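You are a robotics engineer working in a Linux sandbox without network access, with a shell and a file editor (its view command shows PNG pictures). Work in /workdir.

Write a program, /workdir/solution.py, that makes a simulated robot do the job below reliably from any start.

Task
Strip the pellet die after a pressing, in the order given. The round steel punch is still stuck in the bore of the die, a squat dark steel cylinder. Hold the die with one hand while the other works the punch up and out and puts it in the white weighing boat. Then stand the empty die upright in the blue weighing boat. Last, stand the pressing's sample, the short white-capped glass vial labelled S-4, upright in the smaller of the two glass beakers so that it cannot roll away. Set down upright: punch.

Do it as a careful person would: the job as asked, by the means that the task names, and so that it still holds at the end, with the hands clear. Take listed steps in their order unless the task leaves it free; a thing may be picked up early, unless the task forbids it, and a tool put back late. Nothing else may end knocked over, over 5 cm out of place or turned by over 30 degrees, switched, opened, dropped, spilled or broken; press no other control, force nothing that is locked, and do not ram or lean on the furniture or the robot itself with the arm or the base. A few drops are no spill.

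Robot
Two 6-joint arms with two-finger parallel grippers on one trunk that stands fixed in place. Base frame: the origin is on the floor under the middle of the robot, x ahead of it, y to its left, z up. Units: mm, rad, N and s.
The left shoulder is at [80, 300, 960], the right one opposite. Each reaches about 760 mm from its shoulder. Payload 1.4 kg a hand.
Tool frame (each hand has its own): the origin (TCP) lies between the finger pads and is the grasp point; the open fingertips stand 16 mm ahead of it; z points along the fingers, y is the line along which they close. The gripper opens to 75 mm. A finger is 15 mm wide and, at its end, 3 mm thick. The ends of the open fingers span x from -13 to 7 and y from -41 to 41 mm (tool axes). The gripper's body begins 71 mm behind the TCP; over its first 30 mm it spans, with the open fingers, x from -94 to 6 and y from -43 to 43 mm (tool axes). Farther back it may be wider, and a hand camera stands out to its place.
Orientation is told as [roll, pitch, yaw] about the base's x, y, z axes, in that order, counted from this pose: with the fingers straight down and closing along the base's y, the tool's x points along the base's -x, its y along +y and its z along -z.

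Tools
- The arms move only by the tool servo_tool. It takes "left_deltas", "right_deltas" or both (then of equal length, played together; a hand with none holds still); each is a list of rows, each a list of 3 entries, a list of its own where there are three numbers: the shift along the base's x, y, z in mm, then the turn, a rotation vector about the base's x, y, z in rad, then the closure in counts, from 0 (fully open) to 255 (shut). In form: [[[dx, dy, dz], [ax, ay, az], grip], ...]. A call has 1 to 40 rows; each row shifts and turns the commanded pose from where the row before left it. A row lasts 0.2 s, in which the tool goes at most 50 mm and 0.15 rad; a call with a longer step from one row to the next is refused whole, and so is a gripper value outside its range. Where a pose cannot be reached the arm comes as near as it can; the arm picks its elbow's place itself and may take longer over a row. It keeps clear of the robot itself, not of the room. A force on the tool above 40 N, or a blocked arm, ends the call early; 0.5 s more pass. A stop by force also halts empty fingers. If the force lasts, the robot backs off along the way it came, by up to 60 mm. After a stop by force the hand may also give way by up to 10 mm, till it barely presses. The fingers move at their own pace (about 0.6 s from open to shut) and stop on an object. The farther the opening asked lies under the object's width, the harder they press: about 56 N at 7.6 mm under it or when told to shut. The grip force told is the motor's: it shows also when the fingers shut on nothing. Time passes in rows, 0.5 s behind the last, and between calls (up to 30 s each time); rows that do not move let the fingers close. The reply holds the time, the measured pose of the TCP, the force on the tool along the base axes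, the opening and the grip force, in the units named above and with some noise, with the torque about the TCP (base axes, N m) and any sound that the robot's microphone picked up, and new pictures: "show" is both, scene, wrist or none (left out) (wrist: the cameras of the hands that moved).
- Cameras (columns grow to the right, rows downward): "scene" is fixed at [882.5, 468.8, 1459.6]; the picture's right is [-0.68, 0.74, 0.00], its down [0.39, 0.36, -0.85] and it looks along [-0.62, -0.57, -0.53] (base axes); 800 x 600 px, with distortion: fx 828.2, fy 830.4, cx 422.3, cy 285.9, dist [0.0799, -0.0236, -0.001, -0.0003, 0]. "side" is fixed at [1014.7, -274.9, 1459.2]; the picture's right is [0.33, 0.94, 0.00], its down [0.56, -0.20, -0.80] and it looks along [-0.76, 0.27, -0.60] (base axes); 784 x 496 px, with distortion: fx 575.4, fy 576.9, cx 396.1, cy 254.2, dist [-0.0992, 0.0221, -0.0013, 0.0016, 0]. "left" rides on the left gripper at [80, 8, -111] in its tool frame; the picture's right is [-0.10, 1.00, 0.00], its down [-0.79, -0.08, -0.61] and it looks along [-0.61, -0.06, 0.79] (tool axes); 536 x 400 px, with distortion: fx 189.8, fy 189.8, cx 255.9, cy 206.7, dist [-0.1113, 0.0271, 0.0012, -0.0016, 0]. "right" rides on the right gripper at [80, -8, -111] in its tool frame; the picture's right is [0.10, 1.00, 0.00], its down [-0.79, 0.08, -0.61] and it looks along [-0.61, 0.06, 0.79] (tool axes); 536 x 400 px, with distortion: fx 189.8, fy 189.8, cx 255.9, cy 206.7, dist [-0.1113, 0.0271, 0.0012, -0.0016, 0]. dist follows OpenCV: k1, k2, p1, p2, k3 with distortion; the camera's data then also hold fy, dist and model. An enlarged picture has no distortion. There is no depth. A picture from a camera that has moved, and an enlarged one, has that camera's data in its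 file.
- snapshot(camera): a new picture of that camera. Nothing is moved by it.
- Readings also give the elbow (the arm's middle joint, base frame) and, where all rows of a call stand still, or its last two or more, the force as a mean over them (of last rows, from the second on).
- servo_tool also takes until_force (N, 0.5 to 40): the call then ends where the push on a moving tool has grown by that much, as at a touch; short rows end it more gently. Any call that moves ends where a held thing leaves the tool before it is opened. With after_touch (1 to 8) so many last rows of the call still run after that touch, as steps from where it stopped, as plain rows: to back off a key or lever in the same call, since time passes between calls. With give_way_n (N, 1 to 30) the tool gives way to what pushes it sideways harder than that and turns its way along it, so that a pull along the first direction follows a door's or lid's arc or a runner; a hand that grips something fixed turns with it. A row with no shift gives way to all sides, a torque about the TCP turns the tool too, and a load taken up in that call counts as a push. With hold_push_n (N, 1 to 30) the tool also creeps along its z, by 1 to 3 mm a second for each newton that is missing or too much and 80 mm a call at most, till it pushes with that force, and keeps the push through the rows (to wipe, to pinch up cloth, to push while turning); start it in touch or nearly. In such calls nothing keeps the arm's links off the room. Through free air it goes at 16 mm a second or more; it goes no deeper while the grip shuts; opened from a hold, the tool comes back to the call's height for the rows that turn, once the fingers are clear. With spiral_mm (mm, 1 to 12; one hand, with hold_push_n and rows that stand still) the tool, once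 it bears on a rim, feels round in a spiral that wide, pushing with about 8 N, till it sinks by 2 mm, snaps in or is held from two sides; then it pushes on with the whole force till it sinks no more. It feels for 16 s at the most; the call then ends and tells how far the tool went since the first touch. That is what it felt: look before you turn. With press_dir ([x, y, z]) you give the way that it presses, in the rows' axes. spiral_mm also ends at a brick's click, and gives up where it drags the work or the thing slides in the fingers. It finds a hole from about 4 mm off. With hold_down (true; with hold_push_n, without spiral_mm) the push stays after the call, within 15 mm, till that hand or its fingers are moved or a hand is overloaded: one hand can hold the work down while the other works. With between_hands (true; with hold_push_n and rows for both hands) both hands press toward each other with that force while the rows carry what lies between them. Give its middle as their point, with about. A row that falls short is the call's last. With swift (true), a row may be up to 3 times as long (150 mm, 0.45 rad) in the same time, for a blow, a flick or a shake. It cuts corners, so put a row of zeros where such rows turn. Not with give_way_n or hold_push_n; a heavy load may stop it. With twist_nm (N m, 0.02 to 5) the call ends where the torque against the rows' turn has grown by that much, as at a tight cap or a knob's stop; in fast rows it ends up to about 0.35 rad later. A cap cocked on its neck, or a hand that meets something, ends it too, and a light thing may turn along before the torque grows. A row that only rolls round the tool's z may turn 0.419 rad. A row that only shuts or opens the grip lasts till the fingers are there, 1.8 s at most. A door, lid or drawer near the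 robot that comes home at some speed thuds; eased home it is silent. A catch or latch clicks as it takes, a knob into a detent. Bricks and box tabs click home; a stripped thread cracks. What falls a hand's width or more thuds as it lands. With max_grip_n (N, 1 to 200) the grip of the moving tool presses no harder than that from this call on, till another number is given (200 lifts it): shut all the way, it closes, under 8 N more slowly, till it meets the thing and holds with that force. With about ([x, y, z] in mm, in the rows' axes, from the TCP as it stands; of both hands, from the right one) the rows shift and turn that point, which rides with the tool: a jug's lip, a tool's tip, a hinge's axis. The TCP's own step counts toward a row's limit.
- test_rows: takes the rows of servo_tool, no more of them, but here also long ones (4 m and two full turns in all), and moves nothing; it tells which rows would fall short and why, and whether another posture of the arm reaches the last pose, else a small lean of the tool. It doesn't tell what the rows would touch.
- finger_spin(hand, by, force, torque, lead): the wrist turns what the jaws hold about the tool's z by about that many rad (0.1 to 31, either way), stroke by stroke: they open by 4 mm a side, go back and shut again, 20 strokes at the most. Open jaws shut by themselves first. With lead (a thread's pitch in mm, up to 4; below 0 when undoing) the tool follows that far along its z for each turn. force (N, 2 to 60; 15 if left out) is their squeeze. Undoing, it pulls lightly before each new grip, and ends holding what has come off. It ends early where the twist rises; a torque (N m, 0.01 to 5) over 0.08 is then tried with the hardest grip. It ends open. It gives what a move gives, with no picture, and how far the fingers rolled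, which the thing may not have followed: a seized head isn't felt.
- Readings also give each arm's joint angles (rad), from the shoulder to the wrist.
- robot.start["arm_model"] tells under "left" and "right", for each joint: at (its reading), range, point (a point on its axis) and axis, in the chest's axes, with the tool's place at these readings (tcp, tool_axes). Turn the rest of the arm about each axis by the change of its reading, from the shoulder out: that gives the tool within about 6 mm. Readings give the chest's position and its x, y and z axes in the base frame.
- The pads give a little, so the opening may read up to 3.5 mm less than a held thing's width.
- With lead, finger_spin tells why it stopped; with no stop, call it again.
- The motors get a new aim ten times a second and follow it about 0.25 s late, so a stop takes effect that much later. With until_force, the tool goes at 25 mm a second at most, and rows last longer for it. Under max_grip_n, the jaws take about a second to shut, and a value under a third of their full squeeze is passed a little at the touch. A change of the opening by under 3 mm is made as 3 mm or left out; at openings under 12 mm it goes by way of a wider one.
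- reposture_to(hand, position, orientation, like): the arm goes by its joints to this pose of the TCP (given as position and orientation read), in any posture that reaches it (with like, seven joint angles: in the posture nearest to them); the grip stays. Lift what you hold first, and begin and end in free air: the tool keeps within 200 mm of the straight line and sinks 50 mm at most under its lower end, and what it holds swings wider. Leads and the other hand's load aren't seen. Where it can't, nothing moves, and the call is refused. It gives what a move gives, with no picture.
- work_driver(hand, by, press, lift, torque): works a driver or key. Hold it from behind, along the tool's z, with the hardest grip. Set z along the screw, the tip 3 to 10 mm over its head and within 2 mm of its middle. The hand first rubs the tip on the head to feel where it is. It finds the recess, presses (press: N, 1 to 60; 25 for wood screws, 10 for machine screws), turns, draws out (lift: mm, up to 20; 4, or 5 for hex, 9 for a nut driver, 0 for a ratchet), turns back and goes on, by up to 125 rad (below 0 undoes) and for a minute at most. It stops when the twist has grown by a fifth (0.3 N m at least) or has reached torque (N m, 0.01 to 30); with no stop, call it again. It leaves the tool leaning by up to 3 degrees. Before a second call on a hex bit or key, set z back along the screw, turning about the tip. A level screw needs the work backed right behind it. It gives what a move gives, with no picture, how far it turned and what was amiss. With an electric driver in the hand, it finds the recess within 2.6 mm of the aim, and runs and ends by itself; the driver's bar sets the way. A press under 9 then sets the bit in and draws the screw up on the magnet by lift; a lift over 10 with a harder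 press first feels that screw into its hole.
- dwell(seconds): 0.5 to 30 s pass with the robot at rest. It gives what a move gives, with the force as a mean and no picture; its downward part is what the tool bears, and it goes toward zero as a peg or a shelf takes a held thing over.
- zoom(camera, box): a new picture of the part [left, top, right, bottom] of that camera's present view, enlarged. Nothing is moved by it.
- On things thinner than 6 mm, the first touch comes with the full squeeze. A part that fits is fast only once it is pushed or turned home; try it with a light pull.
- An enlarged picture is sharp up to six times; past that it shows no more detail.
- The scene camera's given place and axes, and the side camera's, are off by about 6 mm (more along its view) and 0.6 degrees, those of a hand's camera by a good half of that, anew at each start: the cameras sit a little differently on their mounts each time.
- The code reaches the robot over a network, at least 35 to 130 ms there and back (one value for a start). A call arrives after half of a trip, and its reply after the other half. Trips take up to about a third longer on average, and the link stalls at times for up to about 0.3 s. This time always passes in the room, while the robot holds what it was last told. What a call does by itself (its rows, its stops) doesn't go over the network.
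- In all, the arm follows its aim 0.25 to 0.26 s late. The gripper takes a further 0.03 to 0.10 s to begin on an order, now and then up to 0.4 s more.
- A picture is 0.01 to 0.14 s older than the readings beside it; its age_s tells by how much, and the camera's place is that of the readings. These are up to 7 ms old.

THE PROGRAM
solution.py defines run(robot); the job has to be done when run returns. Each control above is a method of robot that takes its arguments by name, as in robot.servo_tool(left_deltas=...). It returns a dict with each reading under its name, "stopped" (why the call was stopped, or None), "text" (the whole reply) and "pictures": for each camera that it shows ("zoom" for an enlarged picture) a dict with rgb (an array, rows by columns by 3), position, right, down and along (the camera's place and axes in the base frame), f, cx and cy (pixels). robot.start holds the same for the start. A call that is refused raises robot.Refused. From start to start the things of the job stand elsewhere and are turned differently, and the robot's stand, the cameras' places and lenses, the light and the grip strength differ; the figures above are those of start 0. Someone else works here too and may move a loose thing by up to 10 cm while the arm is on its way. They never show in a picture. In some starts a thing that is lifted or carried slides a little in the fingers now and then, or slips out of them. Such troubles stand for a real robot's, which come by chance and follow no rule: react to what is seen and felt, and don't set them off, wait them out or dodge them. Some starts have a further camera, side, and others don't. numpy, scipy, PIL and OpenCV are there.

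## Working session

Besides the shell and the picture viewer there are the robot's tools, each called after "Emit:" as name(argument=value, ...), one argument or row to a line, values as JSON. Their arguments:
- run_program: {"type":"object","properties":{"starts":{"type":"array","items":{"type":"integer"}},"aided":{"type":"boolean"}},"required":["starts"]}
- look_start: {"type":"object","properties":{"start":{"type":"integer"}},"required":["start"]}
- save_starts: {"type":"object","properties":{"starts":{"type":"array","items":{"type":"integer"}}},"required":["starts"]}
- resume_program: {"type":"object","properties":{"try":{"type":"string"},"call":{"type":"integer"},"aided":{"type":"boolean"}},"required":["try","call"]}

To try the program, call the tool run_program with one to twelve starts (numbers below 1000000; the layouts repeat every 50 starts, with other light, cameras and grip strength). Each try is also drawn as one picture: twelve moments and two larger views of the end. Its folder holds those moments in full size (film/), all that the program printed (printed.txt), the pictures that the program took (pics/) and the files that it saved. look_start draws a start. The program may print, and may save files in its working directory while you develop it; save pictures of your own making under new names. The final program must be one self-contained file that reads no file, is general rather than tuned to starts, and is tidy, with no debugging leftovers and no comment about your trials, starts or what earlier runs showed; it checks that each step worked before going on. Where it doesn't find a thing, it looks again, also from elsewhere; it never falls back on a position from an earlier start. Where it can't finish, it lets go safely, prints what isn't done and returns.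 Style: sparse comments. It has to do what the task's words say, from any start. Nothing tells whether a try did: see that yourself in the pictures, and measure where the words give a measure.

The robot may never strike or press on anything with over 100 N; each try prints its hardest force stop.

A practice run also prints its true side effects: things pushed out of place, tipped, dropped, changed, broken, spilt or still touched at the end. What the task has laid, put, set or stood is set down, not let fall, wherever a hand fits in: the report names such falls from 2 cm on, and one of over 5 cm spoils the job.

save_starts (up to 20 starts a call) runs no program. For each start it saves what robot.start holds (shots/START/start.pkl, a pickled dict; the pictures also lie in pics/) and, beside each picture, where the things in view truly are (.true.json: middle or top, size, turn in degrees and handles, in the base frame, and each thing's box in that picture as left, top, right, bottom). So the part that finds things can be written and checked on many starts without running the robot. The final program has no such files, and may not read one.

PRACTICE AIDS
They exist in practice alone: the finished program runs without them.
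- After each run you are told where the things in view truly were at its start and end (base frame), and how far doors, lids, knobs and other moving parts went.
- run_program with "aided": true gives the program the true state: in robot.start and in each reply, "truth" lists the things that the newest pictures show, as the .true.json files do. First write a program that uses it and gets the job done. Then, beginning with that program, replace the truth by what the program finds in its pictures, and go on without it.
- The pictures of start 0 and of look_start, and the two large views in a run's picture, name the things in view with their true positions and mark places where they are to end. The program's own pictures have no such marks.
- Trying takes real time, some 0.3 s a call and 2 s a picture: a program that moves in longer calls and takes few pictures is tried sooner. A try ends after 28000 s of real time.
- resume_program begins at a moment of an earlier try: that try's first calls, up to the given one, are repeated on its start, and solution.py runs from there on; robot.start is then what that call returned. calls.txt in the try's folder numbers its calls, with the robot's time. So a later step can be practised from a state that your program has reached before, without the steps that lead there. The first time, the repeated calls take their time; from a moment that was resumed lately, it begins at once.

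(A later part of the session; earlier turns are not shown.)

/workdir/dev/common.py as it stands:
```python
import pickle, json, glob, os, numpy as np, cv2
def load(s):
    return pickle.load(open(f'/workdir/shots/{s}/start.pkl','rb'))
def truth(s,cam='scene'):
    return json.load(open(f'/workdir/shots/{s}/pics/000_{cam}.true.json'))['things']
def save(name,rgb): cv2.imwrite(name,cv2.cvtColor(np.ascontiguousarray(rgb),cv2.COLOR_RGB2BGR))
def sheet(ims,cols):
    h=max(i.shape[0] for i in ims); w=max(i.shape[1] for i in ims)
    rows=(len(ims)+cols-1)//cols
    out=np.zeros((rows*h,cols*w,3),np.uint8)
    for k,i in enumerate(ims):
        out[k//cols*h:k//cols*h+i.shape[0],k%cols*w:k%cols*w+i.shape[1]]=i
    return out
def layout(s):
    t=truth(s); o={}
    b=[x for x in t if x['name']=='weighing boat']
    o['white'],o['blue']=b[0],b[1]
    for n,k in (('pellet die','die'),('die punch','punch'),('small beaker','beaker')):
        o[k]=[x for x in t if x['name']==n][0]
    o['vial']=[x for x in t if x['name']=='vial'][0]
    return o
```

```bash
cd /workdir; sed -n 262,500p dev/main.py
```

```text
    spots = view.project(places) - view.project(middle)
    scores = []
    for rot in rots:
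        local, tangents = shape.outline(rot.T @ (view.eye - middle), pitch=3.5)
        uv, n = view.trace(middle + local @ rot.T, tangents @ rot.T)
        found = cv2.remap(field, (spots[:, None] + uv).astype(np.float32), None, cv2.INTER_LINEAR)
        doubled = np.c_[n[:, 0] ** 2 - n[:, 1] ** 2, 2 * n[:, 0] * n[:, 1]]
        scores.append(found.reshape(len(places), -1) @ doubled.ravel().astype(np.float32) / len(uv))
    return np.max(scores, 0), np.argmax(scores, 0)


def likeliest(view, shape, patches, rots, blur, count, spacing):
    scores, best_rot = map(np.concatenate, zip(*(sweep(view, shape, p, rots, blur) for p in patches)))
    places, order, found = np.vstack(patches), np.argsort(-scores)[:6000], []
    while len(order) and len(found) < count:
        k = order[0]
        found.append(Sighting(places[k], rots[best_rot[k]], scores[k]))
        order = order[np.linalg.norm(places[order] - places[k], axis=1) > spacing]
    return found


def search(view, shape, prior, spread, reach, depths=(0,), rots=None):
    """The best fit within reach of the prior, across the line of sight."""
    ray = unit(prior.pos - view.eye)
    side = unit(np.cross(ray, view.axes[1]))
    steps = np.arange(-reach, reach + 0.1, 1.5)
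    a, b = (m.reshape(-1, 1) for m in np.meshgrid(steps, steps))
    sheets = [prior.pos + a * side + b * np.cross(ray, side) + depth * ray for depth in depths]
    rots = rots or [prior.rot @ turn(UP * yaw) for yaw in shape.yaws]
    fits = [refine(view, shape, seed, Pose(prior.pos, seed.rot), spread)
            for seed in likeliest(view, shape, sheets, rots, 0.8, 4, 5)]
    return max(fits, key=lambda s: s.score)


def scan(view, shape, area, rots, height, count):
    """The likeliest places of the shape in that area of the bench."""
    cell = 2 * int(np.clip(np.linalg.norm(on_bench(area.mean(0)) - view.eye) / 28, 10, 30))
    steps = np.arange(1, cell, 2.0)
    patch = np.stack(np.meshgrid(steps, steps, [BENCH + height]), -1).reshape(-1, 3)
    patches = [patch + [x, y, 0] for x in np.arange(*area[:, 0], cell) for y in np.arange(*area[:, 1], cell)]
    patches = [p for p in patches if view.shows(view.project(p.mean(0) + UP * shape.height / 2))]
    return likeliest(view, shape, patches, rots, 1.0, count, 25) if patches else []


def better(a, b):
    return max(filter(None, (a, b)), key=lambda s: s.score, default=None)


def blueness(view, boat):
    rim = BOAT.outline(None)[0] * [0.985, 0.985, 1]
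    red, _, blue = view.colours(boat.pos + rim @ boat.rot.T).T
    return float(np.percentile((blue - red) / (blue + red + 1), 65))


# The arms. Joints: swing, shoulder, elbow, wrist pitch, wrist yaw, roll.

UPPER, FORE, LINK, CRANK = 264.0, 252.25, 74.0, 0.2402
WRIST = np.array([-44.0, 0.0, -166.3])
FINGERTIP = np.array([-0.5, 0.0, 16.0])
LOW = np.array([-2.5, -1.536, CRANK + 0.25, -1.536, -1.536, -2.059])
HIGH = np.array([2.5, 2.059, 3.054, 1.536, 1.536, 2.059])
PLAY = np.array([0.004, 0.008, 0.007, 0.007, 0.005, 0.005])
STIFFNESS = np.array([80.0, 80.0, 80.0, 10.0, 10.0, 10.0])
DOWN = np.diag([-1.0, 1.0, -1.0])
OPEN = 75.0
HEADINGS = np.arange(-130, 131, 5)


def attitude(heading, lean):
    """Fingers leaning from the vertical toward the heading, both in degrees, and closing level."""
    return turn(UP * np.radians(heading)) @ turn([0, -np.radians(lean), 0]) @ DOWN


def forward(rot):
    return unit(np.cross(rot[:, 1], UP))


def shifted(pose, back=0.0, up=0.0):
    return Pose(pose.pos - back * forward(pose.rot) + up * UP, pose.rot)


def distance(a, b, lever):
    return max(np.linalg.norm(b.pos - a.pos), lever * np.linalg.norm(turn_of(b.rot @ a.rot.T)))


def between(a, b, step):
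    spin, count = turn_of(b.rot @ a.rot.T), int(distance(a, b, 250) / step) + 1
    return [Pose(a.pos + t * (b.pos - a.pos), turn(t * spin) @ a.rot) for t in np.linspace(0, 1, count + 1)[1:]]


def joints_for(side, pose):
    x, y, h = pose.pos + pose.rot @ WRIST - [60, 300 * side, 960]
    swing = np.arctan2(y, x)
    local = turn(-UP * swing) @ pose.rot
    z = local[:, 2]
    pitch = np.arctan2(z[0], z[2]) % (2 * np.pi)
    r, h = np.hypot(x, y) - 20 - LINK * np.sin(pitch), h - LINK * np.cos(pitch)
    bend = np.arccos(np.clip((r * r + h * h - UPPER ** 2 - FORE ** 2) / (2 * UPPER * FORE), -1, np.cos(LOW[2] - CRANK)))
    shoulder = np.arctan2(r, h) - np.arctan2(FORE * np.sin(bend), UPPER + FORE * np.cos(bend))
    level = np.array([np.cos(pitch), 0, -np.sin(pitch)])
    roll = np.arctan2(np.cross(level, local[:, 0]) @ z, level @ local[:, 0])
    return np.array([swing, shoulder, bend + CRANK, pitch - shoulder - bend - CRANK, np.arcsin(np.clip(z[1], -1, 1)), roll])


def pose_for(side, q):
    angles = np.array([q[1], q[1] + q[2] - CRANK, q[1] + q[2] + q[3]])
    lengths = np.array([UPPER, FORE, LINK])
    swing = turn(UP * q[0])
    rot = swing @ turn([0, angles[2], 0]) @ turn([-q[4], 0, 0]) @ turn(UP * q[5])
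    wrist = swing @ [20 + lengths @ np.sin(angles), 0, lengths @ np.cos(angles)] + [60, 300 * side, 960]
    return Pose(wrist - rot @ WRIST, rot)


def jacobian_for(side, q):
    here = pose_for(side, q)
    nudged = [pose_for(side, q + 1e-5 * e) for e in np.eye(6)]
    return np.array([np.r_[p.pos - here.pos, turn_of(p.rot @ here.rot.T)] for p in nudged]).T / 1e-5


def hand_spheres(opening):
    """The hand as spheres (x, y, z, radius) in the tool frame."""
    spheres = [(80, 0, -111, 20), (55, 0, -115, 7), (35, 0, -118, 7), (15, 0, -121, 7), (-44, 0, -185, 42)]
    spheres += [(-44, 0, z, 32) for z in (-105, -130, -155)]
    spheres += [(x, y, -78, 10) for x in (-84, -64, -44, -24, -4) for y in (-35, -18, 0, 18, 35)]
    for z, edge, thickness in ((15, -7, 3), (10, -11, 3.6), (4, -16, 4.5), (-4, -22, 5.7), (-14, -30, 7), (-24, -38, 11),
                               (-35, -47, 15), (-46, -64, 19), (-60, -92, 22)):
        r = thickness / 2
        spheres += [(x, s * (opening / 2 + r), z, r) for x in np.linspace(edge + r, 6 - r, 5) for s in (1, -1)]
    return np.array(spheres, float)


def placed(spheres, pose):
    return np.c_[pose.pos + spheres[:, :3] @ pose.rot.T, spheres[:, 3]]


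def clearance(spheres, things):
    gaps = [99.0]
    for thing in things:
        beside = np.hypot(*(spheres[:, :2] - thing.pos[:2]).T) - thing.shape.radius
        above = spheres[:, 2] - thing.pos[2] - thing.shape.height
        gap = np.where((beside > 0) & (above > 0), np.hypot(beside, above), np.maximum(beside, above))
        gaps.append((gap - spheres[:, 3]).min())
    return min(gaps)


def gap_between(a, b):
    return (np.linalg.norm(a[:, None, :3] - b[None, :, :3], axis=2) - a[:, None, 3] - b[None, :, 3]).min()


class Hand:
    """One arm. Its readings are off by joint errors that are learnt from what its camera sees."""

    def __init__(self, name, start):
        self.name, self.side = name, 1 if name == "left" else -1
        self.error = np.zeros(6)
        self.doubt = np.diag(np.square([0.015, 0.015, 0.015, 0.04, 0.04, 0.04]))
        self.slack = np.zeros(6)
        self.opening, self.load = OPEN, 0.0
        self.held = self.hold = None
        self.note(start)
        self.aim = self.looked_from = self.read
        self.lens = start["pictures"][name]
        self.mount = np.zeros(3)
        view, (pos, rot) = View(self.lens), self.pose
        self.eye, self.eye_axes = rot.T @ (view.eye - pos), view.axes @ rot
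        self.home = Pose(np.array([340.0, 330.0 * self.side, BENCH + 200]), attitude(0, 40))

    def note(self, reading):
        rot = Rotation.from_euler("xyz", reading[self.name + "_orientation"]).as_matrix() @ DOWN
        self.read = joints_for(self.side, Pose(np.array(reading[self.name + "_position"]), rot))
        self.width = reading[self.name + "_width"]

    @property
    def pose(self):
        return pose_for(self.side, self.read + self.error)

    @property
    def bias(self):
        """What the aim leads the joints by, apart from play and load."""
        return self.aim - self.read - PLAY * self.slack - self.load * self.give(self.read)

    def give(self, joints):
        """How far the joints yield to each newton of downward force."""
        return jacobian_for(self.side, joints)[2] / 1000 / STIFFNESS

    def bearing(self, bias):
        """The downward force on the hand, from how far the joints lag."""
        give = self.give(self.read)
        return self.load + give @ (self.bias - bias) / (give @ give)

    def ease(self, pose):
        """1 well within the joints' ranges, 0 at their ends."""
        q = joints_for(self.side, pose) - self.error
        return min(1.0, (np.minimum(q - LOW, HIGH - q) / [0.3, 0.3, 0.5, 0.3, 0.3, 0.3]).min())

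    def rows(self, waypoints=(), step=30.0, load=None, bias=None):
        """Servo rows through the waypoints that make up for the joints' play and for the load."""
        bias = self.bias if bias is None else bias
        path = [self.pose]
        for pose in waypoints:
            path += between(path[-1], pose, step)
        joints = [joints_for(self.side, pose) - self.error for pose in path]
        loads = np.linspace(self.load, self.load if load is None else load, len(path))
        closure = int(round(255 * (1 - self.opening / OPEN)))
        rows = []
        for before, q, self.load in zip(joints, joints[1:], loads[1:]):
            travel = np.sign(q - before) * np.maximum(np.abs(q - before) - 0.001, 0)
            self.slack = np.clip(self.slack + travel / 0.0015, -1, 1)
            aim = np.clip(q + bias + PLAY * self.slack + self.load * self.give(q), LOW - 0.03, HIGH + 0.03)
            old, new = pose_for(self.side, self.aim), pose_for(self.side, aim)
            shift, spin = new.pos - old.pos, turn_of(new.rot @ old.rot.T)
            count = int(max(np.linalg.norm(shift) / 49, np.linalg.norm(spin) / 0.147)) + 1
            rows += [[(shift / count).tolist(), (spin / count).tolist(), closure]] * count
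            self.aim = aim
        return rows or [[[0, 0, 0], [0, 0, 0], closure]]

    def view(self, picture=None):
        view = View(picture or self.lens)
        if picture:
            rot = view.axes.T @ self.eye_axes
            self.read = joints_for(self.side, Pose(view.eye - rot @ self.eye, rot))
        pos, rot = self.pose
        view.eye, view.axes = pos + rot @ (self.eye + self.mount), self.eye_axes @ rot.T
        return view

    def learn(self, seen, place):
        """Correct the joint errors so that what was seen stands upright near that place; returns where it stands."""
        moved = min(np.linalg.norm(self.read - self.looked_from), 1.0)
        self.looked_from = self.read
        self.doubt = self.doubt + np.diag(np.square(np.array([1, 1, 1, 3, 3, 3]) * (0.001 + 0.005 * moved)))
        old = self.pose
        j = jacobian_for(self.side, self.read + self.error)
        effect = np.r_[j[:3] + np.cross(j[3:].T, seen.pos - old.pos).T, j[3:5]]
        miss = np.r_[place - seen.pos, np.cross(seen.rot[:, 2], UP)[:2]]
        trust = 12.0 if apart(place, seen.pos) < 35 else 300.0
        noise = np.diag(np.square([trust, trust, 0.7, 0.012, 0.012]))
        gain = self.doubt @ effect.T @ np.linalg.inv(effect @ self.doubt @ effect.T + noise)
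        self.error = self.error + gain @ miss
        self.doubt = self.doubt - gain @ effect @ self.doubt
```

```bash
cd /workdir; sed -n 500,735p dev/main.py
```

```text
        self.doubt = self.doubt - gain @ effect @ self.doubt
        new = self.pose
        return new.pos + new.rot @ old.rot.T @ (seen.pos - old.pos)

    def take(self, thing, where):
        pos, rot = self.pose
        self.held, self.hold = thing, Pose(rot.T @ (where.pos - pos) * [1, 0, 1], rot.T @ where.rot)

    @property
    def cargo(self):
        pos, rot = self.pose
        return Pose(pos + rot @ self.hold.pos, rot @ self.hold.rot)

    def standing(self, base, heading):
        """The hand's pose with its cargo upright at that place."""
        level = Rotation.align_vectors([UP], [self.cargo.rot[:, 2]])[0].as_matrix() @ self.pose.rot
        x, y, _ = forward(level)
        rot = turn(UP * (np.radians(heading) - np.arctan2(y, x))) @ level
        return Pose(base - rot @ self.hold.pos, rot)

    def spheres(self):
        spheres = hand_spheres(self.width)
        return np.r_[spheres, placed(self.held.shape.hull, self.hold)] if self.held else spheres


# The things of the job.

class Thing:
    def __init__(self, name, shape, blue=None, floor=0.0):
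        self.name, self.shape, self.blue, self.floor = name, shape, blue, floor
        self.pos = None

    def fits(self, view, seen):
        return seen.score >= LIKELY and (self.blue is None or (blueness(view, seen) > 0.15) == self.blue)


class Grip(namedtuple("Grip", "height past width force leans")):
    """The fingertips' height and reach past the thing's axis, its width there, the squeeze and the leans that suit."""

    def pose(self, base, heading, lean):
        rot = attitude(heading, lean)
        return Pose(base + self.height * UP + self.past * forward(rot) - rot @ FINGERTIP, rot)

    @property
    def opening(self):
        return min(self.width + 22, OPEN)


HOLD_DIE = Grip(26, 3, 52, 200, (57,))
PULL_PUNCH = Grip(53.5, 5, 34, 200, (63,))
LIFT_DIE = Grip(31, 8, 52, 200, range(30, 60, 5))
LIFT_PUNCH = Grip(42, 6, 34, 200, range(30, 65, 5))
LIFT_VIAL = Grip(55, 2, 24, 20, range(20, 50, 2))

FIXED_SPREAD = np.array([8, 8, 8, 0.01, 0.01, 0.02])
HAND_SPREAD = np.array([15, 15, 15, 0.06, 0.06, 0.1])
HELD_SPREAD = np.array([8, 0.7, 8, 0.01, 0.12, 0.01])
LIKELY, SURE = 0.45, 0.64


class Job:
    def __init__(self, robot):
        self.robot = robot
        self.hands = self.left, self.right = Hand("left", robot.start), Hand("right", robot.start)
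        self.fixed = {name: robot.start["pictures"][name] for name in ("scene", "side") if name in robot.start["pictures"]}
        self.sag = dict.fromkeys(self.fixed, 0.0)
        self.die = Thing("die", loaded_die(0))
        self.punch = Thing("punch", PUNCH)
        self.vial = Thing("vial", VIAL)
        self.white = Thing("white boat", BOAT, blue=False, floor=3.0)
        self.blue = Thing("blue boat", BOAT, blue=True, floor=7.0)
        self.beaker = Thing("small beaker", BEAKER, floor=3.0)
        self.things = [self.blue, self.white, self.die, self.beaker, self.vial, self.punch]
        self.footings = []

    # Moving

    def play(self, rows, **options):
        length = max(map(len, rows.values()))
        rows = {hand: own + hand.rows() * (length - len(own)) for hand, own in rows.items()}
        for k in range(0, length, 40):
            reply = self.robot.servo_tool(**{hand.name + "_deltas": own[k:k + 40] for hand, own in rows.items()}, **options)
            trouble = reply["stopped"] and f"the arm stopped: {reply['stopped']}"
            for hand in self.hands:
                hand.note(reply)
                if hand.held and hand.width < 12:
                    trouble = f"the {hand.held.name} left the fingers"
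                    hand.held.pos, hand.held = on_bench(hand.cargo.pos), None
            if trouble:
                for hand in rows:
                    hand.aim, hand.load = hand.read, 0.0
                raise Setback(trouble)

    def move(self, paths, step=30.0, within=None):
        """Follow the paths, then correct until each hand is within that many mm of its last pose."""
        for _ in range(6):
            self.play({hand: hand.rows(path, step) for hand, path in paths.items()})
            paths = {hand: path[-1:] for hand, path in paths.items() if within and distance(hand.pose, path[-1], 70) > within}
            if not paths:
                return
        for hand, path in paths.items():
            if distance(hand.pose, path[-1], 70) > 4 + 2 * within:
                raise Setback(f"the {hand.name} hand doesn't get to its place")

    def grip(self, hand, opening, force=200):
        hand.opening = opening
        self.play({hand: hand.rows()}, max_grip_n=force)

    def obstacles(self, *but):
        held = [hand.held for hand in self.hands]
        return [thing for thing in self.things if thing.pos is not None and thing not in held and thing not in but]

    def route(self, hand, goal, margin):
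        """A way to the goal that passes just high enough over what stands between."""
        path = [hand.pose] + between(hand.pose, goal, 25)
        spheres, needs = hand.spheres(), []
        for pose in path:
            x, y, z, r = placed(spheres, pose).T
            floor = np.full_like(z, BENCH)
            for thing in self.obstacles():
                over = np.hypot(x - thing.pos[0], y - thing.pos[1]) < thing.shape.radius + r + margin
                floor[over] = np.maximum(floor[over], thing.pos[2] + thing.shape.height)
            needs.append(pose.pos[2] + (floor + 0.7 * margin + r - z).max())
        way = [Pose(np.r_[pos[:2], max(pos[2], *needs[max(k - 1, 0):k + 2])], rot) for k, (pos, rot) in enumerate(path)]
        return way + [goal]

    def park(self, *hands):
        self.move({hand: self.route(hand, hand.home, 35) for hand in hands}, 45)

    # Looking

    def placed_view(self, camera, picture=None):
        if isinstance(camera, Hand):
            return camera.view(picture)
        view = View(picture or self.fixed[camera])
        view.eye[2] += self.sag[camera]
        return view

    def picture(self, camera, point=None, radius=None):
        name = camera.name if isinstance(camera, Hand) else camera
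        if point is None:
            return self.placed_view(camera, self.robot.snapshot(camera=name)["pictures"][name])
        box = self.placed_view(camera).box(point, radius)
        return self.placed_view(camera, self.robot.zoom(camera=name, box=box)["pictures"]["zoom"])

    def calibrate(self, hand):
        """Find where the hand's camera sits by its view of the open fingers."""
        for lean in (40, 25, 55, 15):
            self.move({hand: [Pose(hand.home.pos, attitude(0, lean))]})
            view = self.picture(hand, hand.pose.pos, 50)
            seen = search(view, OpenFingers(), hand.pose, [5, 5, 5, 0.003, 0.003, 0.003], 10, np.arange(-15, 16, 3))
            if seen.score > 0.68:
                hand.mount = hand.pose.rot.T @ (hand.pose.pos - seen.pos)
                return
        raise Setback(f"the {hand.name} camera doesn't show the fingers")

    def inspect(self, camera, thing, guess, reach):
        """A close look for the thing near a guess; None if it isn't there."""
        middle = guess.pos + guess.rot[:, 2] * thing.shape.height / 2
        whole = self.placed_view(camera)
        if not whole.shows(whole.project(middle)):
            return None
        view = self.picture(camera, middle, 45 + reach)
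        if isinstance(camera, Hand):
            if camera.held:
                view.hide(placed(camera.held.shape.hull, camera.cargo)[:, :3])
            seen = search(view, thing.shape, guess, HAND_SPREAD, reach, np.linspace(-0.6, 0.6, 5) * reach)
        else:
            seen = search(view, thing.shape, guess, FIXED_SPREAD, reach)
        if not thing.fits(view, seen):
            return None
        if camera in self.fixed and seen.score > 0.72:
            self.sag[camera] += 0.6 * (guess.pos[2] - seen.pos[2])
        return seen

    def hunt(self, camera, thing, area):
        view, best = self.picture(camera), None
        for guess in scan(view, thing.shape, area, [turn(UP * yaw) for yaw in thing.shape.yaws[::2]], 0, 4):
            if thing.blue is not None and (blueness(view, guess) > 0.15) != thing.blue:
                continue
            best = better(best, self.inspect(camera, thing, guess, 12))
            if best and best.score > SURE:
                break
        return best

    def locate(self, thing, cameras=None):
        """Find the thing on the bench: where it was last seen, then round there, then anywhere."""
        cameras = cameras or [*self.fixed, *self.hands]
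        looks = [partial(self.hunt, camera, thing, AREA) for camera in cameras]
        if thing.pos is not None:
            looks[:0] = [partial(self.hunt, camera, thing, thing.pos[:2] + [[-140], [140]]) for camera in cameras]
            for camera in self.fixed:
                seen = self.inspect(camera, thing, Sighting(thing.pos), 20)
                if seen:
                    thing.pos = np.r_[seen.pos[:2], thing.pos[2]]
                    return True
        best = None
        for count, look in enumerate(looks, 1):
            best = better(best, look())
            if best and (best.score > SURE or count % len(cameras) == 0):
                thing.pos = on_bench(best.pos)
                self.footings.append(best.pos[:2])
                return True
        return False

    def survey(self, *things):
        for thing in things:
            if not self.locate(thing):
                raise Setback(f"the {thing.name} isn't to be seen")

    def sight(self, hand, thing, place, reach):
        """Where this hand's camera puts the standing thing; None if it isn't near that place."""
        seen = self.inspect(hand, thing, Sighting(place), reach)
        if seen is None or tilt(seen.rot) > 10:
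            return None
        return np.r_[hand.learn(seen, place)[:2], place[2]]

    def check_hold(self, hand):
        """Measure anew how the cargo sits in the fingers."""
        cargo, hold, shape = hand.cargo, hand.hold, hand.held.shape
        view = self.picture(hand, cargo.pos + cargo.rot[:, 2] * shape.height / 2, 48)
        view.eye, view.axes = hand.eye + hand.mount, hand.eye_axes
        seen = refine(view, shape, hold, hold, HELD_SPREAD / [8, 1, 8, 1, 12, 1], 1.5)
        swings = [turn([0, a, 0]) @ hold.rot for a in np.arange(-0.3, 0.31, 0.1)]
        slid = search(view, shape, hold, HELD_SPREAD, 15, (-8, 0, 8), swings)
        if slid.score > seen.score + 0.07:
            seen = slid
        if seen.score > 0.35:
            hand.hold = Pose(seen.pos, seen.rot)

    # Choosing poses

    def rating(self, hand, poses, opening, obstacles):
        """At most 1; above 0 where all the poses are in reach and the first is clear of the obstacles."""
        ease = min(hand.ease(pose) for pose in poses)
        if ease <= 0:
```

```bash
cd /workdir; ./lg 011_start17; ls runs/011_start17 runs/011_start17/film; tail -30 runs/011_start17/printed.txt
```

```text
== 011_start17
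  4.8 #5 > strip
  4.8 #21 plan_pull [455.5  -6.8 860. ] = (0.18 40 -100) 
  4.8 #21 > make_room 0.18
  4.8 #21 plan_pull [455.5  -6.8 860. ] = (0.18 40 -100) 
  4.8 #21 plan_pull [455.5 -26.8 860. ] = (0.05 35 -105) 
  4.8 #21 plan_pull [455.5  13.2 860. ] = (0.59 60 -90) 
  4.8 #21 plan_pull [475.5  -6.8 860. ] = (0.02 40 -100) 
  4.8 #21 plan_pull [475.5 -26.8 860. ] = (-1 0 0) 
  4.8 #21 plan_pull [475.5  13.2 860. ] = (0.45 60 -85) 
  4.8 #21 plan_pull [495.5  -6.8 860. ] = (0.04 40 -100) 
  4.8 #21 plan_pull [475.5  33.2 860. ] = (0.27 65 -80) 
  4.8 #21 plan_pull [495.5 -26.8 860. ] = (-1 0 0) 
  4.8 #21 plan_pull [495.5  13.2 860. ] = (0.26 100 -80) 
  4.8 #21 plan_pull [495.5 -46.8 860. ] = (-1 0 0) 
  4.8 #21 plan_pull [495.5  33.2 860. ] = (0.21 100 -75) 
  4.8 #21 plan_pull [515.5  -6.8 860. ] = (0.15 95 -85) 
  4.8 #21 plan_pull [475.5  53.2 860. ] = (0.18 65 -75) 
  4.8 #21 plan_pull [515.5 -26.8 860. ] = (-1 0 0) 
  4.8 #21 plan_pull [515.5 -46.8 860. ] = (-1 0 0) 
  4.8 #21 plan_pull [535.5  -6.8 860. ] = (0.55 90 -90) 
  4.8 #21 plan_pull [475.5  73.2 860. ] = (0.44 100 -70) 
  4.8 #21 plan_pull [475.5  93.2 860. ] = (0.78 95 -70) 
  4.8 #21 plan_pull [475.5 113.2 860. ] = (0.92 95 -70) 
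  4.8 #21 plan_transfer die free place  = (left -40 30) 
  4.8 #21 > pick left die  -40 30
 33.1 #38 check_hold left = None hold [19.7  0.2 37.9] swing -29.7 side -0.2 w 51.6
 33.1 #38 > put_aside left
 35.4 #40 check_hold left = None hold [19.7  0.2 37.8] swing -29.6 side -0.2 w 51.6
 47.5 #50 plan_pull [458.5 118.4 860. ] = (0.92 95 -75) 
 77.9 #77 > pull
 99.7 #96 check_hold left = None hold [44.   0.2 33. ] swing -62.7 side -0.1 w 32.9
 99.7 #96 > put left white boat
104.2 #100 check_hold left = None hold [46.4  0.1 33.2] swing -62.6 side -0.2 w 32.9
106.1 #103 check_hold left = None hold [46.3  0.1 33.3] swing -62.6 side -0.2 w 32.9
120.6 #111 > transfer die blue boat 
120.6 #113 plan_transfer die blue boat  = (left -20 35) 
120.6 #113 > pick left die  -20 35
134.0 #124 STOPPED stopped in row 1 (left hand): the held thing left the tool; the commanded pose is now the measured one
134.0 #124   MOVE off left [ 7.8 -3.1 13.6] calls 3 q [-24.7  17.5 101.   28.2   5.4  -3.1]
134.0 #124       dq [ 0.3 18.1 12.7 11.2 -1.  -0.2] lag [  3.3 -22.6 -26.4   1.5   0.2  -1. ] [-1.1, -0.4, -5.7]
134.0 #124       dq [ 3.2 11.8 -2.6 18.5 -4.1  1.9] lag [  0.1 -34.4 -23.8 -31.    4.4  -2.9] [0.2, -0.2, -4.7]
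134.0 #124 ! pick the die left the fingers
134.0 #124 ! transfer the die left the fingers
134.0 #124 > recover
141.8 #129 > transfer die blue boat 
141.8 #134 plan_transfer die blue boat  = (left -20 35) 
141.8 #134 > pick left die  -20 35
157.4 #148 check_hold left = None hold [23.2  0.1 36.3] swing -35.0 side -0.1 w 51.6
157.4 #148 > put left blue boat
166.7 #161 ! put the blue boat isn't where it was
166.7 #161 ! transfer the blue boat isn't where it was
166.7 #161 > recover
166.7 #161 > put_aside left
170.2 #164 check_hold left = None hold [23.1  0.1 36.3] swing -35.0 side -0.1 w 51.6
182.8 #173 > transfer die blue boat 
182.8 #175 plan_transfer die blue boat  = (left -30 35) 
182.8 #175 > pick left die  -30 35
199.8 #191 check_hold left = None hold [23.9  0.2 37.5] swing -34.8 side -0.2 w 51.6
199.8 #191 > put left blue boat
202.2 #192 STOPPED stopped in row 5 (left hand): the held thing left the tool; the commanded pose is now the measured one
202.2 #192   MOVE off left [ 9.3 -5.  35.5] calls 1 q [-22.9  39.5  59.3  44.3   4.   -1.2]
202.2 #192 ! put the die left the fingers
202.2 #192 ! transfer the die left the fingers
202.2 #192 > recover
210.8 #197 > transfer vial small beaker 
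210.8 #199 plan_transfer vial small beaker  = (right 20 20) 
210.8 #199 > pick right vial  20 20
221.5 #209 check_hold right = None hold [10.5 -0.5 67.7] swing -6.9 side -0.4 w 23.5
221.5 #209 > put right small beaker
221.5 #209 ! put the small beaker is out of this hand's reach
221.5 #209 ! transfer the small beaker is out of this hand's reach
221.5 #209 > recover
221.5 #209 > put_aside right
224.0 #211 check_hold right = None hold [10.5 -0.5 67.8] swing -7.0 side -0.4 w 23.5
236.2 #220 > transfer vial small beaker 
236.2 #222 plan_transfer vial small beaker  = (right 50 20) 
236.2 #222 > pick right vial  50 20
247.4 #232 check_hold right = None hold [18.7 -1.  63.8] swing -19.9 side 0.1 w 23.8
247.4 #232 > put right small beaker
250.9 #236 check_hold right = None hold [18.6 -1.2 63.8] swing -19.8 side 0.6 w 23.8
252.5 #239 check_hold right = None hold [18.5 -1.3 63.9] swing -19.8 side 0.8 w 23.8
255.6 #243 check_hold right = None hold [18.5 -1.8 63.7] swing -19.8 side 1.3 w 23.8
264.4 #248 end; real 668 {'servo_tool': 545, 'zoom': 90, 'snapshot': 10}
runs/011_start17:
calls.txt
film
film.png
log.txt
looks0.jpg
looks1.jpg
looks2.jpg
looks3.jpg
pics
printed.txt
rec.pkl
solution.py

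runs/011_start17/film:
00_0s.png
01_11s.png
02_24s.png
03_47s.png
04_65s.png
05_87s.png
06_104s.png
07_135s.png
08_151s.png
09_189s.png
10_224s.png
11_264s.png
Trying again: the die left the fingers
Trying again: the blue boat isn't where it was
Trying again: the die left the fingers
Trying again: the small beaker is out of this hand's reach
```

View /workdir/runs/011_start17/film.png

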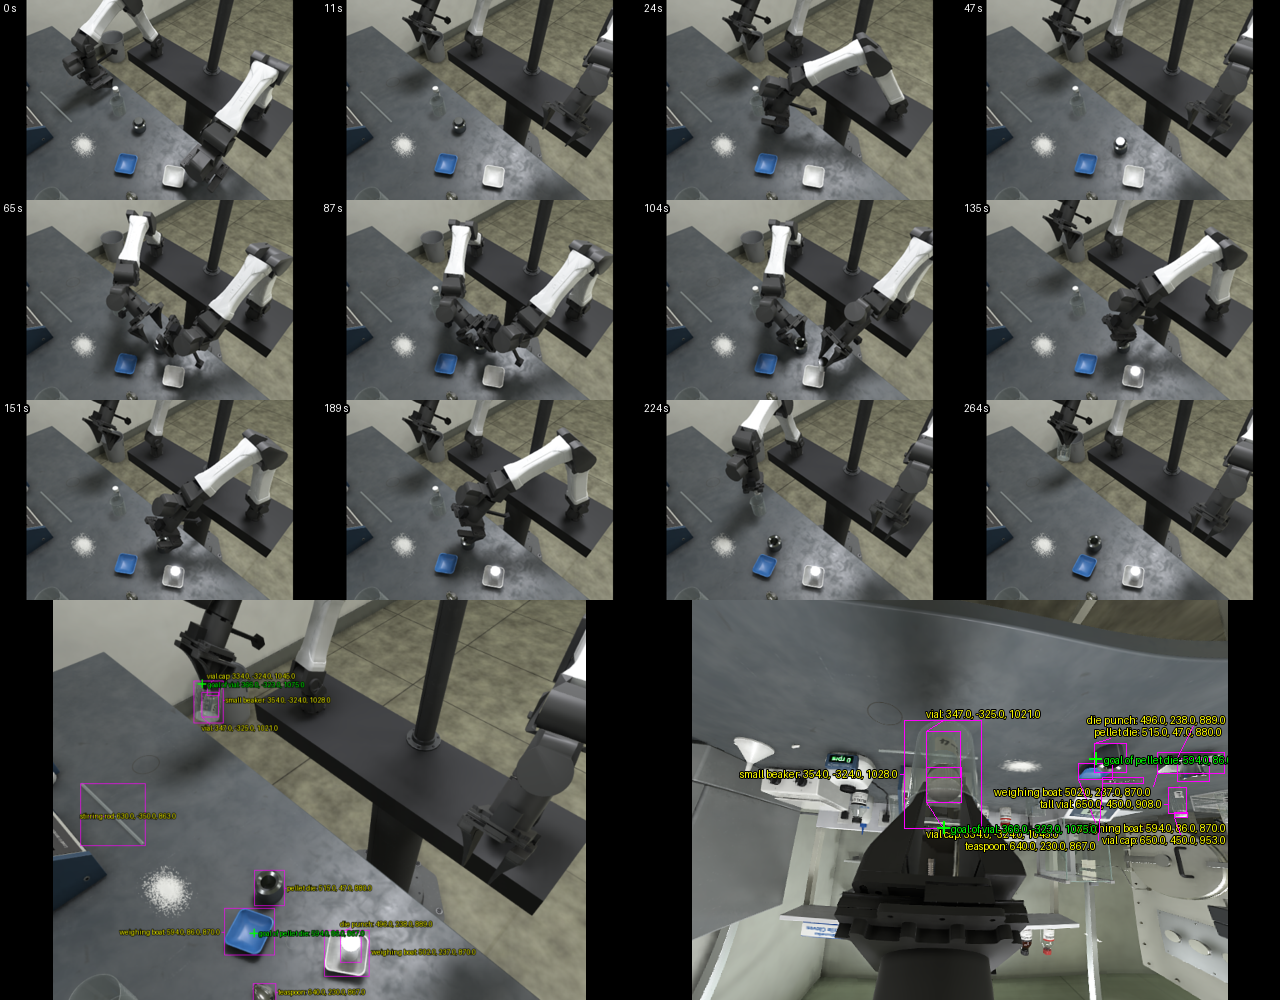

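```bash
cd /workdir; awk '$1>=120' runs/011_start17/log.txt | grep -v 'dq ' | cut -c1-175
```

```text
120.6 #111 > transfer die blue boat 
120.6 #112   look[29] scene DIE 0.79 [457.4 118.2 860.1] d [-1.3  1.5  0.1] tilt 0.3 | true [453. 125. 880.] tilt 0
120.6 #112 locate die = True 
120.6 #113   look[30] scene BOAT 0.87 [590.4  78.3 859.6] d [-0.  -0.1 -0.4] tilt 0.2 | true [586.  84. 870.] tilt 0
120.6 #113 locate blue boat = True 
120.6 #113 plan_transfer die blue boat  = (left -20 35) 
120.6 #113 > pick left die  -20 35
124.6 #115   look[31] left DIE 0.79 [467.4 115.1 859.7] d [10.  -3.2 -0.3] tilt 0.3 | true [453. 125. 880.] tilt 0
126.0 #117   look[32] left DIE 0.80 [467.8 116.9 859.8] d [ 0.7  1.7 -0.2] tilt 0.3 | true [453. 125. 880.] tilt 0
127.7 #119   look[33] left DIE 0.77 [468.1 116.4 860.4] d [-0.1 -0.1  0.4] tilt 0.2 | true [453. 125. 880.] tilt 0
130.5 #121 grip left 0 200 = None width 51.6
134.0 #124 STOPPED stopped in row 1 (left hand): the held thing left the tool; the commanded pose is now the measured one
134.0 #124   MOVE off left [ 7.8 -3.1 13.6] calls 3 q [-24.7  17.5 101.   28.2   5.4  -3.1]
134.0 #124 ! pick the die left the fingers
134.0 #124 ! transfer the die left the fingers
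134.0 #124 > recover
134.0 #124 > let_go left 40
135.0 #125 grip left 41.00 = None width 41.3
138.6 #128 > park left right
141.8 #129 > transfer die blue boat 
141.8 #130   look[34] scene DIE 0.23 [475.1 139.7 854. ] d [-2.6 27.8 -6. ] tilt 0.1 | true [444. 130. 880.] tilt 0
141.8 #131   look[35] side DIE 0.16 [480.4 122.1 859.8] d [ 2.7 10.2 -0.2] tilt 0.1 | true [444. 130. 880.] tilt 0
141.8 #133   look[36] scene DIE 0.80 [447.9 122.9 860.3] d [-0.7 -0.   0.3] tilt 0.3 | true [444. 130. 880.] tilt 0
141.8 #133 locate die = True 
141.8 #134   look[37] scene BOAT 0.87 [590.4  78.3 859.6] d [-0.  -0.  -0.4] tilt 0.2 | true [586.  84. 870.] tilt 0
141.8 #134 locate blue boat = True 
141.8 #134 plan_transfer die blue boat  = (left -20 35) 
141.8 #134 > pick left die  -20 35
146.7 #136   look[38] left DIE 0.81 [458.4 119.7 859.9] d [10.4 -3.2 -0.1] tilt 0.1 | true [444. 130. 880.] tilt 0
148.2 #138   look[39] left DIE 0.82 [458.2 120.1 860. ] d [0.3 0.3 0. ] tilt 0.1 | true [444. 130. 880.] tilt 0
149.7 #140   look[40] left DIE 0.75 [458.7 121.1 860.1] d [0.5 1.1 0.1] tilt 0.2 | true [444. 130. 880.] tilt 0
153.2 #143 grip left 0 200 = None width 51.6
157.4 #147 weigh left [ 0. -0. -0.  0. -0. -0.] = None load 6.3
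157.4 #148   held[41] left DIE 0.78 [23.2  0.1 36.3] d [ 0.1  0.1 -0.1] tilt 144.9 | true [442. 132. 893.] tilt 1
157.4 #148 check_hold left = None hold [23.2  0.1 36.3] swing -35.0 side -0.1 w 51.6
157.4 #148 > put left blue boat
160.8 #151   look[42] left BOAT 0.31 [598.2  72.9 864.9] d [ 7.8 -5.5  4.9] tilt 0.6 | true [586.  84. 870.] tilt 0
160.8 #152   look[43] scene BOAT 0.57 [590.4  78.5 860.1] d [-0.   0.2  0.1] tilt 0.1 | true [586.  84. 870.] tilt 0
160.8 #152 locate blue boat = True 
162.8 #154   look[44] left BOAT 0.42 [603.5  72.3 862.3] d [13.1 -6.2  2.3] tilt 0.6 | true [586.  84. 870.] tilt 0
162.8 #155   look[45] scene BOAT 0.54 [590.4  78.7 860.5] d [0.  0.2 0.5] tilt 0.0 | true [586.  84. 870.] tilt 0
162.8 #155 locate blue boat = True 
164.8 #157   look[46] left BOAT 0.37 [603.8  72.1 862.3] d [13.4 -6.5  2.3] tilt 1.2 | true [586.  84. 870.] tilt 0
164.8 #158   look[47] scene BOAT 0.56 [590.4  78.5 860.1] d [-0.  -0.2  0.1] tilt 0.1 | true [586.  84. 870.] tilt 0
164.8 #158 locate blue boat = True 
166.7 #160   look[48] left BOAT 0.39 [603.8  72.2 862.4] d [13.4 -6.3  2.4] tilt 1.2 | true [586.  84. 870.] tilt 0
166.7 #161   look[49] scene BOAT 0.56 [590.4  78.5 860.1] d [-0.   0.   0.1] tilt 0.1 | true [586.  84. 870.] tilt 0
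166.7 #161 locate blue boat = True 
166.7 #161 ! put the blue boat isn't where it was
166.7 #161 ! transfer the blue boat isn't where it was
166.7 #161 > recover
166.7 #161 > put_aside left
170.2 #164   held[50] left DIE 0.73 [23.1  0.1 36.3] d [-0.1  0.  -0. ] tilt 145.0 | true [475.  77. 893.] tilt 0
170.2 #164 check_hold left = None hold [23.1  0.1 36.3] swing -35.0 side -0.1 w 51.6
170.2 #164 > set_down left [489.1  67.4 903. ] 12
174.6 #168    at left [488.3  67.9 903.2] tilt 34.6 load -0.6
174.6 #168 > let_go left 12
175.5 #169 grip left 64.60 = None width 64.6
179.2 #172 > park left right
182.8 #173 > transfer die blue boat 
182.8 #174   look[51] scene DIE 0.80 [480.1  70.8 860.1] d [-9.6  3.7  0.1] tilt 0.3 | true [475.  77. 880.] tilt 0
182.8 #174 locate die = True 
182.8 #175   look[52] scene BOAT 0.87 [589.7  78.2 860.1] d [-0.7 -0.3  0.1] tilt 0.2 | true [585.  84. 870.] tilt 0
182.8 #175 locate blue boat = True 
182.8 #175 plan_transfer die blue boat  = (left -30 35) 
182.8 #175 > pick left die  -30 35
187.2 #177   look[53] left DIE 0.78 [489.6  65.9 860.7] d [ 9.5 -4.8  0.7] tilt 0.1 | true [475.  77. 880.] tilt 0
189.5 #180   look[54] left DIE 0.77 [488.5  67.  860.3] d [0.  0.3 0.3] tilt 0.1 | true [475.  77. 880.] tilt 0
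191.2 #182   look[55] left DIE 0.77 [488.6  66.6 860.2] d [-0.  -0.3  0.2] tilt 0.2 | true [475.  77. 880.] tilt 0
195.6 #186 grip left 0 200 = None width 51.6
199.8 #190 weigh left [ 0.  0.  0. -0. -0.  0.] = None load 5.5
199.8 #191   held[56] left DIE 0.72 [23.8  0.2 37.4] d [0.1 0.2 0. ] tilt 145.3 | true [474.  77. 892.] tilt 0
199.8 #191 check_hold left = None hold [23.9  0.2 37.5] swing -34.8 side -0.2 w 51.6
199.8 #191 > put left blue boat
202.2 #192 STOPPED stopped in row 5 (left hand): the held thing left the tool; the commanded pose is now the measured one
202.2 #192   MOVE off left [ 9.3 -5.  35.5] calls 1 q [-22.9  39.5  59.3  44.3   4.   -1.2]
202.2 #192 ! put the die left the fingers
202.2 #192 ! transfer the die left the fingers
202.2 #192 > recover
202.2 #192 > let_go left 40
203.2 #193 grip left 41.00 = None width 41.3
206.9 #196 > park left right
210.8 #197 > transfer vial small beaker 
210.8 #198   look[57] scene VIAL 0.64 [ 420.2 -201.7  866.6] d [ 8.6 -2.3  6.6] tilt 0.6 | true [ 410. -200.  890.] tilt 0
210.8 #198 locate vial = True 
210.8 #199   look[58] scene BEAKER 0.65 [ 461.  -131.5  864.4] d [-1.9 -3.6  4.4] tilt 0.2 | true [ 454. -128.  898.] tilt 0
210.8 #199 locate small beaker = True 
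210.8 #199 plan_transfer vial small beaker  = (right 20 20) 
210.8 #199 > pick right vial  20 20
214.6 #201   look[59] right VIAL 0.70 [ 408.3 -210.6  861.5] d [-11.8  -8.9   1.5] tilt 0.7 | true [ 410. -200.  890.] tilt 0
215.7 #203   look[60] right VIAL 0.71 [ 408.4 -210.4  859.8] d [ 0.9 -2.2 -0.2] tilt 0.5 | true [ 410. -200.  890.] tilt 0
216.9 #205   look[61] right VIAL 0.71 [ 407.1 -210.   859.2] d [-0.1  0.1 -0.8] tilt 0.4 | true [ 410. -200.  890.] tilt 0
220.3 #207 grip right 0 20 = None width 23.8
221.5 #208 weigh right [-0.  0. -0.  0.  0.  0.] = None load 0.7
221.5 #209   held[62] right VIAL 0.45 [10.5 -0.5 67.7] d [-8.4 -0.5  2.7] tilt 173.0 | true [ 411. -202.  907.] tilt 2
221.5 #209 check_hold right = None hold [10.5 -0.5 67.7] swing -6.9 side -0.4 w 23.5
221.5 #209 > put right small beaker
221.5 #209 ! put the small beaker is out of this hand's reach
221.5 #209 ! transfer the small beaker is out of this hand's reach
221.5 #209 > recover
221.5 #209 > put_aside right
224.0 #211   held[63] right VIAL 0.43 [15.2 -0.7 72.9] d [ 4.8 -0.3  5.2] tilt 174.1 | true [ 415. -180.  902.] tilt 12
224.0 #211 check_hold right = None hold [10.5 -0.5 67.8] swing -7.0 side -0.4 w 23.5
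224.0 #211 > set_down right [ 415.6 -185.4  928.6] 12
228.3 #215    at right [ 415.9 -184.7  932. ] tilt 7.7 load -0.6
228.3 #215 > let_go right 12
229.3 #216 grip right 36.50 = None width 36.5
232.9 #219 > park left right
236.2 #220 > transfer vial small beaker 
236.2 #221   look[64] scene VIAL 0.70 [ 424.2 -186.5  866.1] d [8.2 0.  6.1] tilt 0.6 | true [ 414. -184.  890.] tilt 0
236.2 #221 locate vial = True 
236.2 #222   look[65] scene BEAKER 0.66 [ 460.7 -132.   863.7] d [-0.3 -0.5  3.7] tilt 0.1 | true [ 454. -128.  898.] tilt 0
236.2 #222 locate small beaker = True 
236.2 #222 plan_transfer vial small beaker  = (right 50 20) 
236.2 #222 > pick right vial  50 20
240.4 #224   look[66] right VIAL 0.65 [ 410.7 -193.3  861. ] d [-13.5  -6.8   1. ] tilt 0.6 | true [ 414. -184.  890.] tilt 0
241.5 #226   look[67] right VIAL 0.69 [ 412.5 -193.7  859.8] d [ 0.1  0.5 -0.2] tilt 0.3 | true [ 414. -184.  890.] tilt 0
242.7 #228   look[68] right VIAL 0.69 [ 412.2 -193.9  859.2] d [ 0.   0.3 -0.8] tilt 0.3 | true [ 414. -184.  890.] tilt 0
246.2 #230 grip right 0 20 = None width 23.8
247.4 #231 weigh right [-0.  0. -0.  0. -0.  0.] = None load 1.9
247.4 #232   held[69] right VIAL 0.44 [18.2 -0.9 64.6] d [-0.7 -0.9  1.1] tilt 159.8 | true [ 412. -183.  906.] tilt 2
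247.4 #232 check_hold right = None hold [18.7 -1.  63.8] swing -19.9 side 0.1 w 23.8
247.4 #232 > put right small beaker
250.9 #235   look[70] right BEAKER 0.69 [ 451.3 -139.   859.7] d [-9.4 -7.  -0.3] tilt 1.2 | true [ 454. -128.  898.] tilt 0
250.9 #236   held[71] right VIAL 0.46 [18.4 -1.2 63.9] d [-0.3 -0.2  0.1] tilt 160.5 | true [ 444. -131.  983.] tilt 2
250.9 #236 check_hold right = None hold [18.6 -1.2 63.8] swing -19.8 side 0.6 w 23.8
252.5 #238   look[72] right BEAKER 0.69 [ 456.7 -136.4  859.7] d [ 0.7 -1.7 -0.3] tilt 0.3 | true [ 454. -128.  898.] tilt 0
252.5 #239   held[73] right VIAL 0.47 [18.4 -1.3 63.9] d [-0.1 -0.1  0.1] tilt 160.2 | true [ 451. -127.  973.] tilt 2
252.5 #239 check_hold right = None hold [18.5 -1.3 63.9] swing -19.8 side 0.8 w 23.8
255.6 #242   look[74] right BEAKER 0.68 [ 455.9 -135.5  860.5] d [-1.4  0.3  0.5] tilt 0.2 | true [ 454. -128.  898.] tilt 0
255.6 #243   held[75] right VIAL 0.48 [18.5 -1.8 63.6] d [ 0.  -0.5 -0.3] tilt 160.3 | true [ 454. -129.  910.] tilt 2
255.6 #243 check_hold right = None hold [18.5 -1.8 63.7] swing -19.8 side 1.3 w 23.8
255.6 #243 > set_down right [ 451.7 -137.1  929.3] 4
258.8 #245    at right [ 450.  -138.   929.4] tilt 19.6 load -0.6
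258.8 #245 > let_go right 4
259.8 #246 grip right 28.80 = None width 27.1
261.4 #247 > park right
264.4 #248 end; real 668 {'servo_tool': 545, 'zoom': 90, 'snapshot': 10}
```

```bash
cd /workdir; ls -la --time-style=full-iso dev/main.py runs/011_start17/log.txt runs/011_start38/log.txt; tail -45 runs/011_start17/calls.txt | cut -c1-200; grep -A22 'pick right vial\|pick left vial' runs/011_start38/log.txt | cut -c1-170; python3 -c "
import sys; sys.path.insert(0,'dev')
from common import *
for k,v in layout(17).items(): print(k,v)"
```

```text
-rw-r--r-- 1 agent agent 46604 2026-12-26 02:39:44.008667583 +0000 dev/main.py
-rw-r--r-- 1 agent agent 18194 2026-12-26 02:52:12.600651310 +0000 runs/011_start17/log.txt
-rw-r--r-- 1 agent agent 15024 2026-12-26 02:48:54.568280640 +0000 runs/011_start38/log.txt
204 216.9 s servo_tool
205 217.0 s zoom
206 218.2 s servo_tool
207 220.3 s servo_tool
208 221.5 s servo_tool
209 221.6 s zoom
210 224.0 s servo_tool
211 224.1 s zoom
212 225.3 s servo_tool
213 226.1 s servo_tool
214 226.9 s servo_tool
215 228.3 s servo_tool
216 229.3 s servo_tool
217 230.9 s servo_tool
218 231.9 s servo_tool
219 232.9 s servo_tool
220 236.2 s servo_tool
221 236.2 s zoom
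222 236.5 s zoom
223 240.4 s servo_tool
224 240.5 s zoom
225 241.5 s servo_tool
226 241.6 s zoom
227 242.7 s servo_tool
228 242.8 s zoom
229 244.2 s servo_tool
230 246.2 s servo_tool
231 247.4 s servo_tool
232 247.5 s zoom
233 250.1 s servo_tool
234 250.9 s servo_tool
235 251.0 s zoom
236 251.3 s zoom
237 252.5 s servo_tool
238 252.6 s zoom
239 252.8 s zoom
240 254.8 s servo_tool
241 255.6 s servo_tool
242 255.7 s zoom
243 255.9 s zoom
244 257.1 s servo_tool
245 258.8 s servo_tool
246 259.8 s servo_tool
247 261.4 s servo_tool
248 264.4 s servo_tool
161.0 #157 > pick right vial  20 32
165.2 #159   look[43] right VIAL 0.70 [ 458.9 -157.   860.1] d [-15.3   3.8   0.1] tilt 0.4 | true [ 460. -150.  890.] tilt 0
166.4 #161   look[44] right VIAL 0.72 [ 460.9 -158.7  859.9] d [ 0.3  0.4 -0.1] tilt 0.4 | true [ 460. -150.  890.] tilt 0
167.6 #163   look[45] right VIAL 0.66 [ 460.9 -159.1  859.5] d [ 0.6 -0.1 -0.5] tilt 0.4 | true [ 460. -150.  890.] tilt 0
173.5 #167 grip right 0 20 = None width 23.5
174.7 #168 weigh right [ 0. -0. -0.  0. -0. -0.] = None load 0.7
174.7 #169   held[46] right VIAL 0.57 [27.3 -0.5 62.4] d [-0.1 -0.5  0.2] tilt 148.6 | true [ 462. -147.  904.] tilt 0
174.7 #169 check_hold right = None hold [27.4 -0.5 62.4] swing -31.6 side -0.0 w 23.5
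174.7 #169 > put right small beaker
178.0 #171   look[47] right BEAKER 0.71 [520.1 -76.9 860.6] d [-6.9 -1.6  0.6] tilt 0.5 | true [518. -65. 898.] tilt 0
178.0 #172   held[48] right VIAL 0.54 [27.3 -0.6 62.3] d [-0.1 -0.1 -0.1] tilt 148.8 | true [508. -72. 984.] tilt 1
178.0 #172 check_hold right = None hold [27.3 -0.6 62.4] swing -31.4 side 0.1 w 23.5
179.6 #174   look[49] right BEAKER 0.74 [522.3 -77.1 860.1] d [-0.6 -1.2  0.1] tilt 0.9 | true [518. -65. 898.] tilt 0
179.6 #175   held[50] right VIAL 0.54 [27.3 -0.6 62.4] d [-0. -0. -0.] tilt 148.7 | true [522. -63. 975.] tilt 1
179.6 #175 check_hold right = None hold [27.3 -0.6 62.4] swing -31.4 side 0.2 w 23.5
185.3 #181   look[51] right BEAKER 0.74 [524.4 -75.3 860.1] d [-0.2  0.6  0.1] tilt 0.1 | true [518. -65. 898.] tilt 0
185.3 #182   held[52] right VIAL 0.49 [27.7 -0.6 61.1] d [ 0.4  0.  -1.4] tilt 147.8 | true [522. -64. 913.] tilt 1
185.3 #182 check_hold right = None hold [27.3 -0.6 62.4] swing -31.3 side 0.2 w 23.5
185.3 #182 > set_down right [519.1 -77.5 930.5] 4
191.2 #186    at right [521.5 -76.7 929.4] tilt 31.6 load -0.6
191.2 #186 > let_go right 4
192.2 #187 grip right 28.50 = None width 28.4
193.8 #188 > park right
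white {'name': 'weighing boat', 'centre': [501.0, 237.0, 870.0], 'size': [70.0, 70.0, 20.0], 'yaw': 34.0, 'tilt': 0, 'foot_top_z': [860.0, 880.0], 'box': [408, 495, 475, 563]}
blue {'name': 'weighing boat', 'centre': [586.0, 84.0, 870.0], 'size': [70.0, 70.0, 20.0], 'yaw': -55.0, 'tilt': 0, 'foot_top_z': [860.0, 880.0], 'box': [264, 459, 333, 523]}
die {'name': 'pellet die', 'centre': [450.0, 0.0, 880.0], 'size': [52.0, 52.0, 40.0], 'yaw': -90.0, 'tilt': 0, 'foot_top_z': [860.0, 900.0], 'box': [318, 354, 359, 402]}
punch {'name': 'die punch', 'centre': [450.0, 0.0, 893.0], 'size': [34.0, 34.0, 51.0], 'yaw': -90.0, 'tilt': 0, 'foot_top_z': [868.0, 919.0], 'box': [323, 351, 350, 379]}
beaker {'name': 'small beaker', 'centre': [454.0, -128.0, 898.0], 'size': [60.0, 57.0, 76.0], 'yaw': 162.0, 'tilt': 0, 'foot_top_z': [860.0, 936.0], 'box': [250, 286, 300, 349]}
vial {'name': 'vial', 'centre': [410.0, -200.0, 890.0], 'size': [27.0, 27.0, 60.0], 'yaw': -90.0, 'tilt': 0, 'foot_top_z': [860.0, 920.0], 'box': [260, 269, 282, 298]}
```

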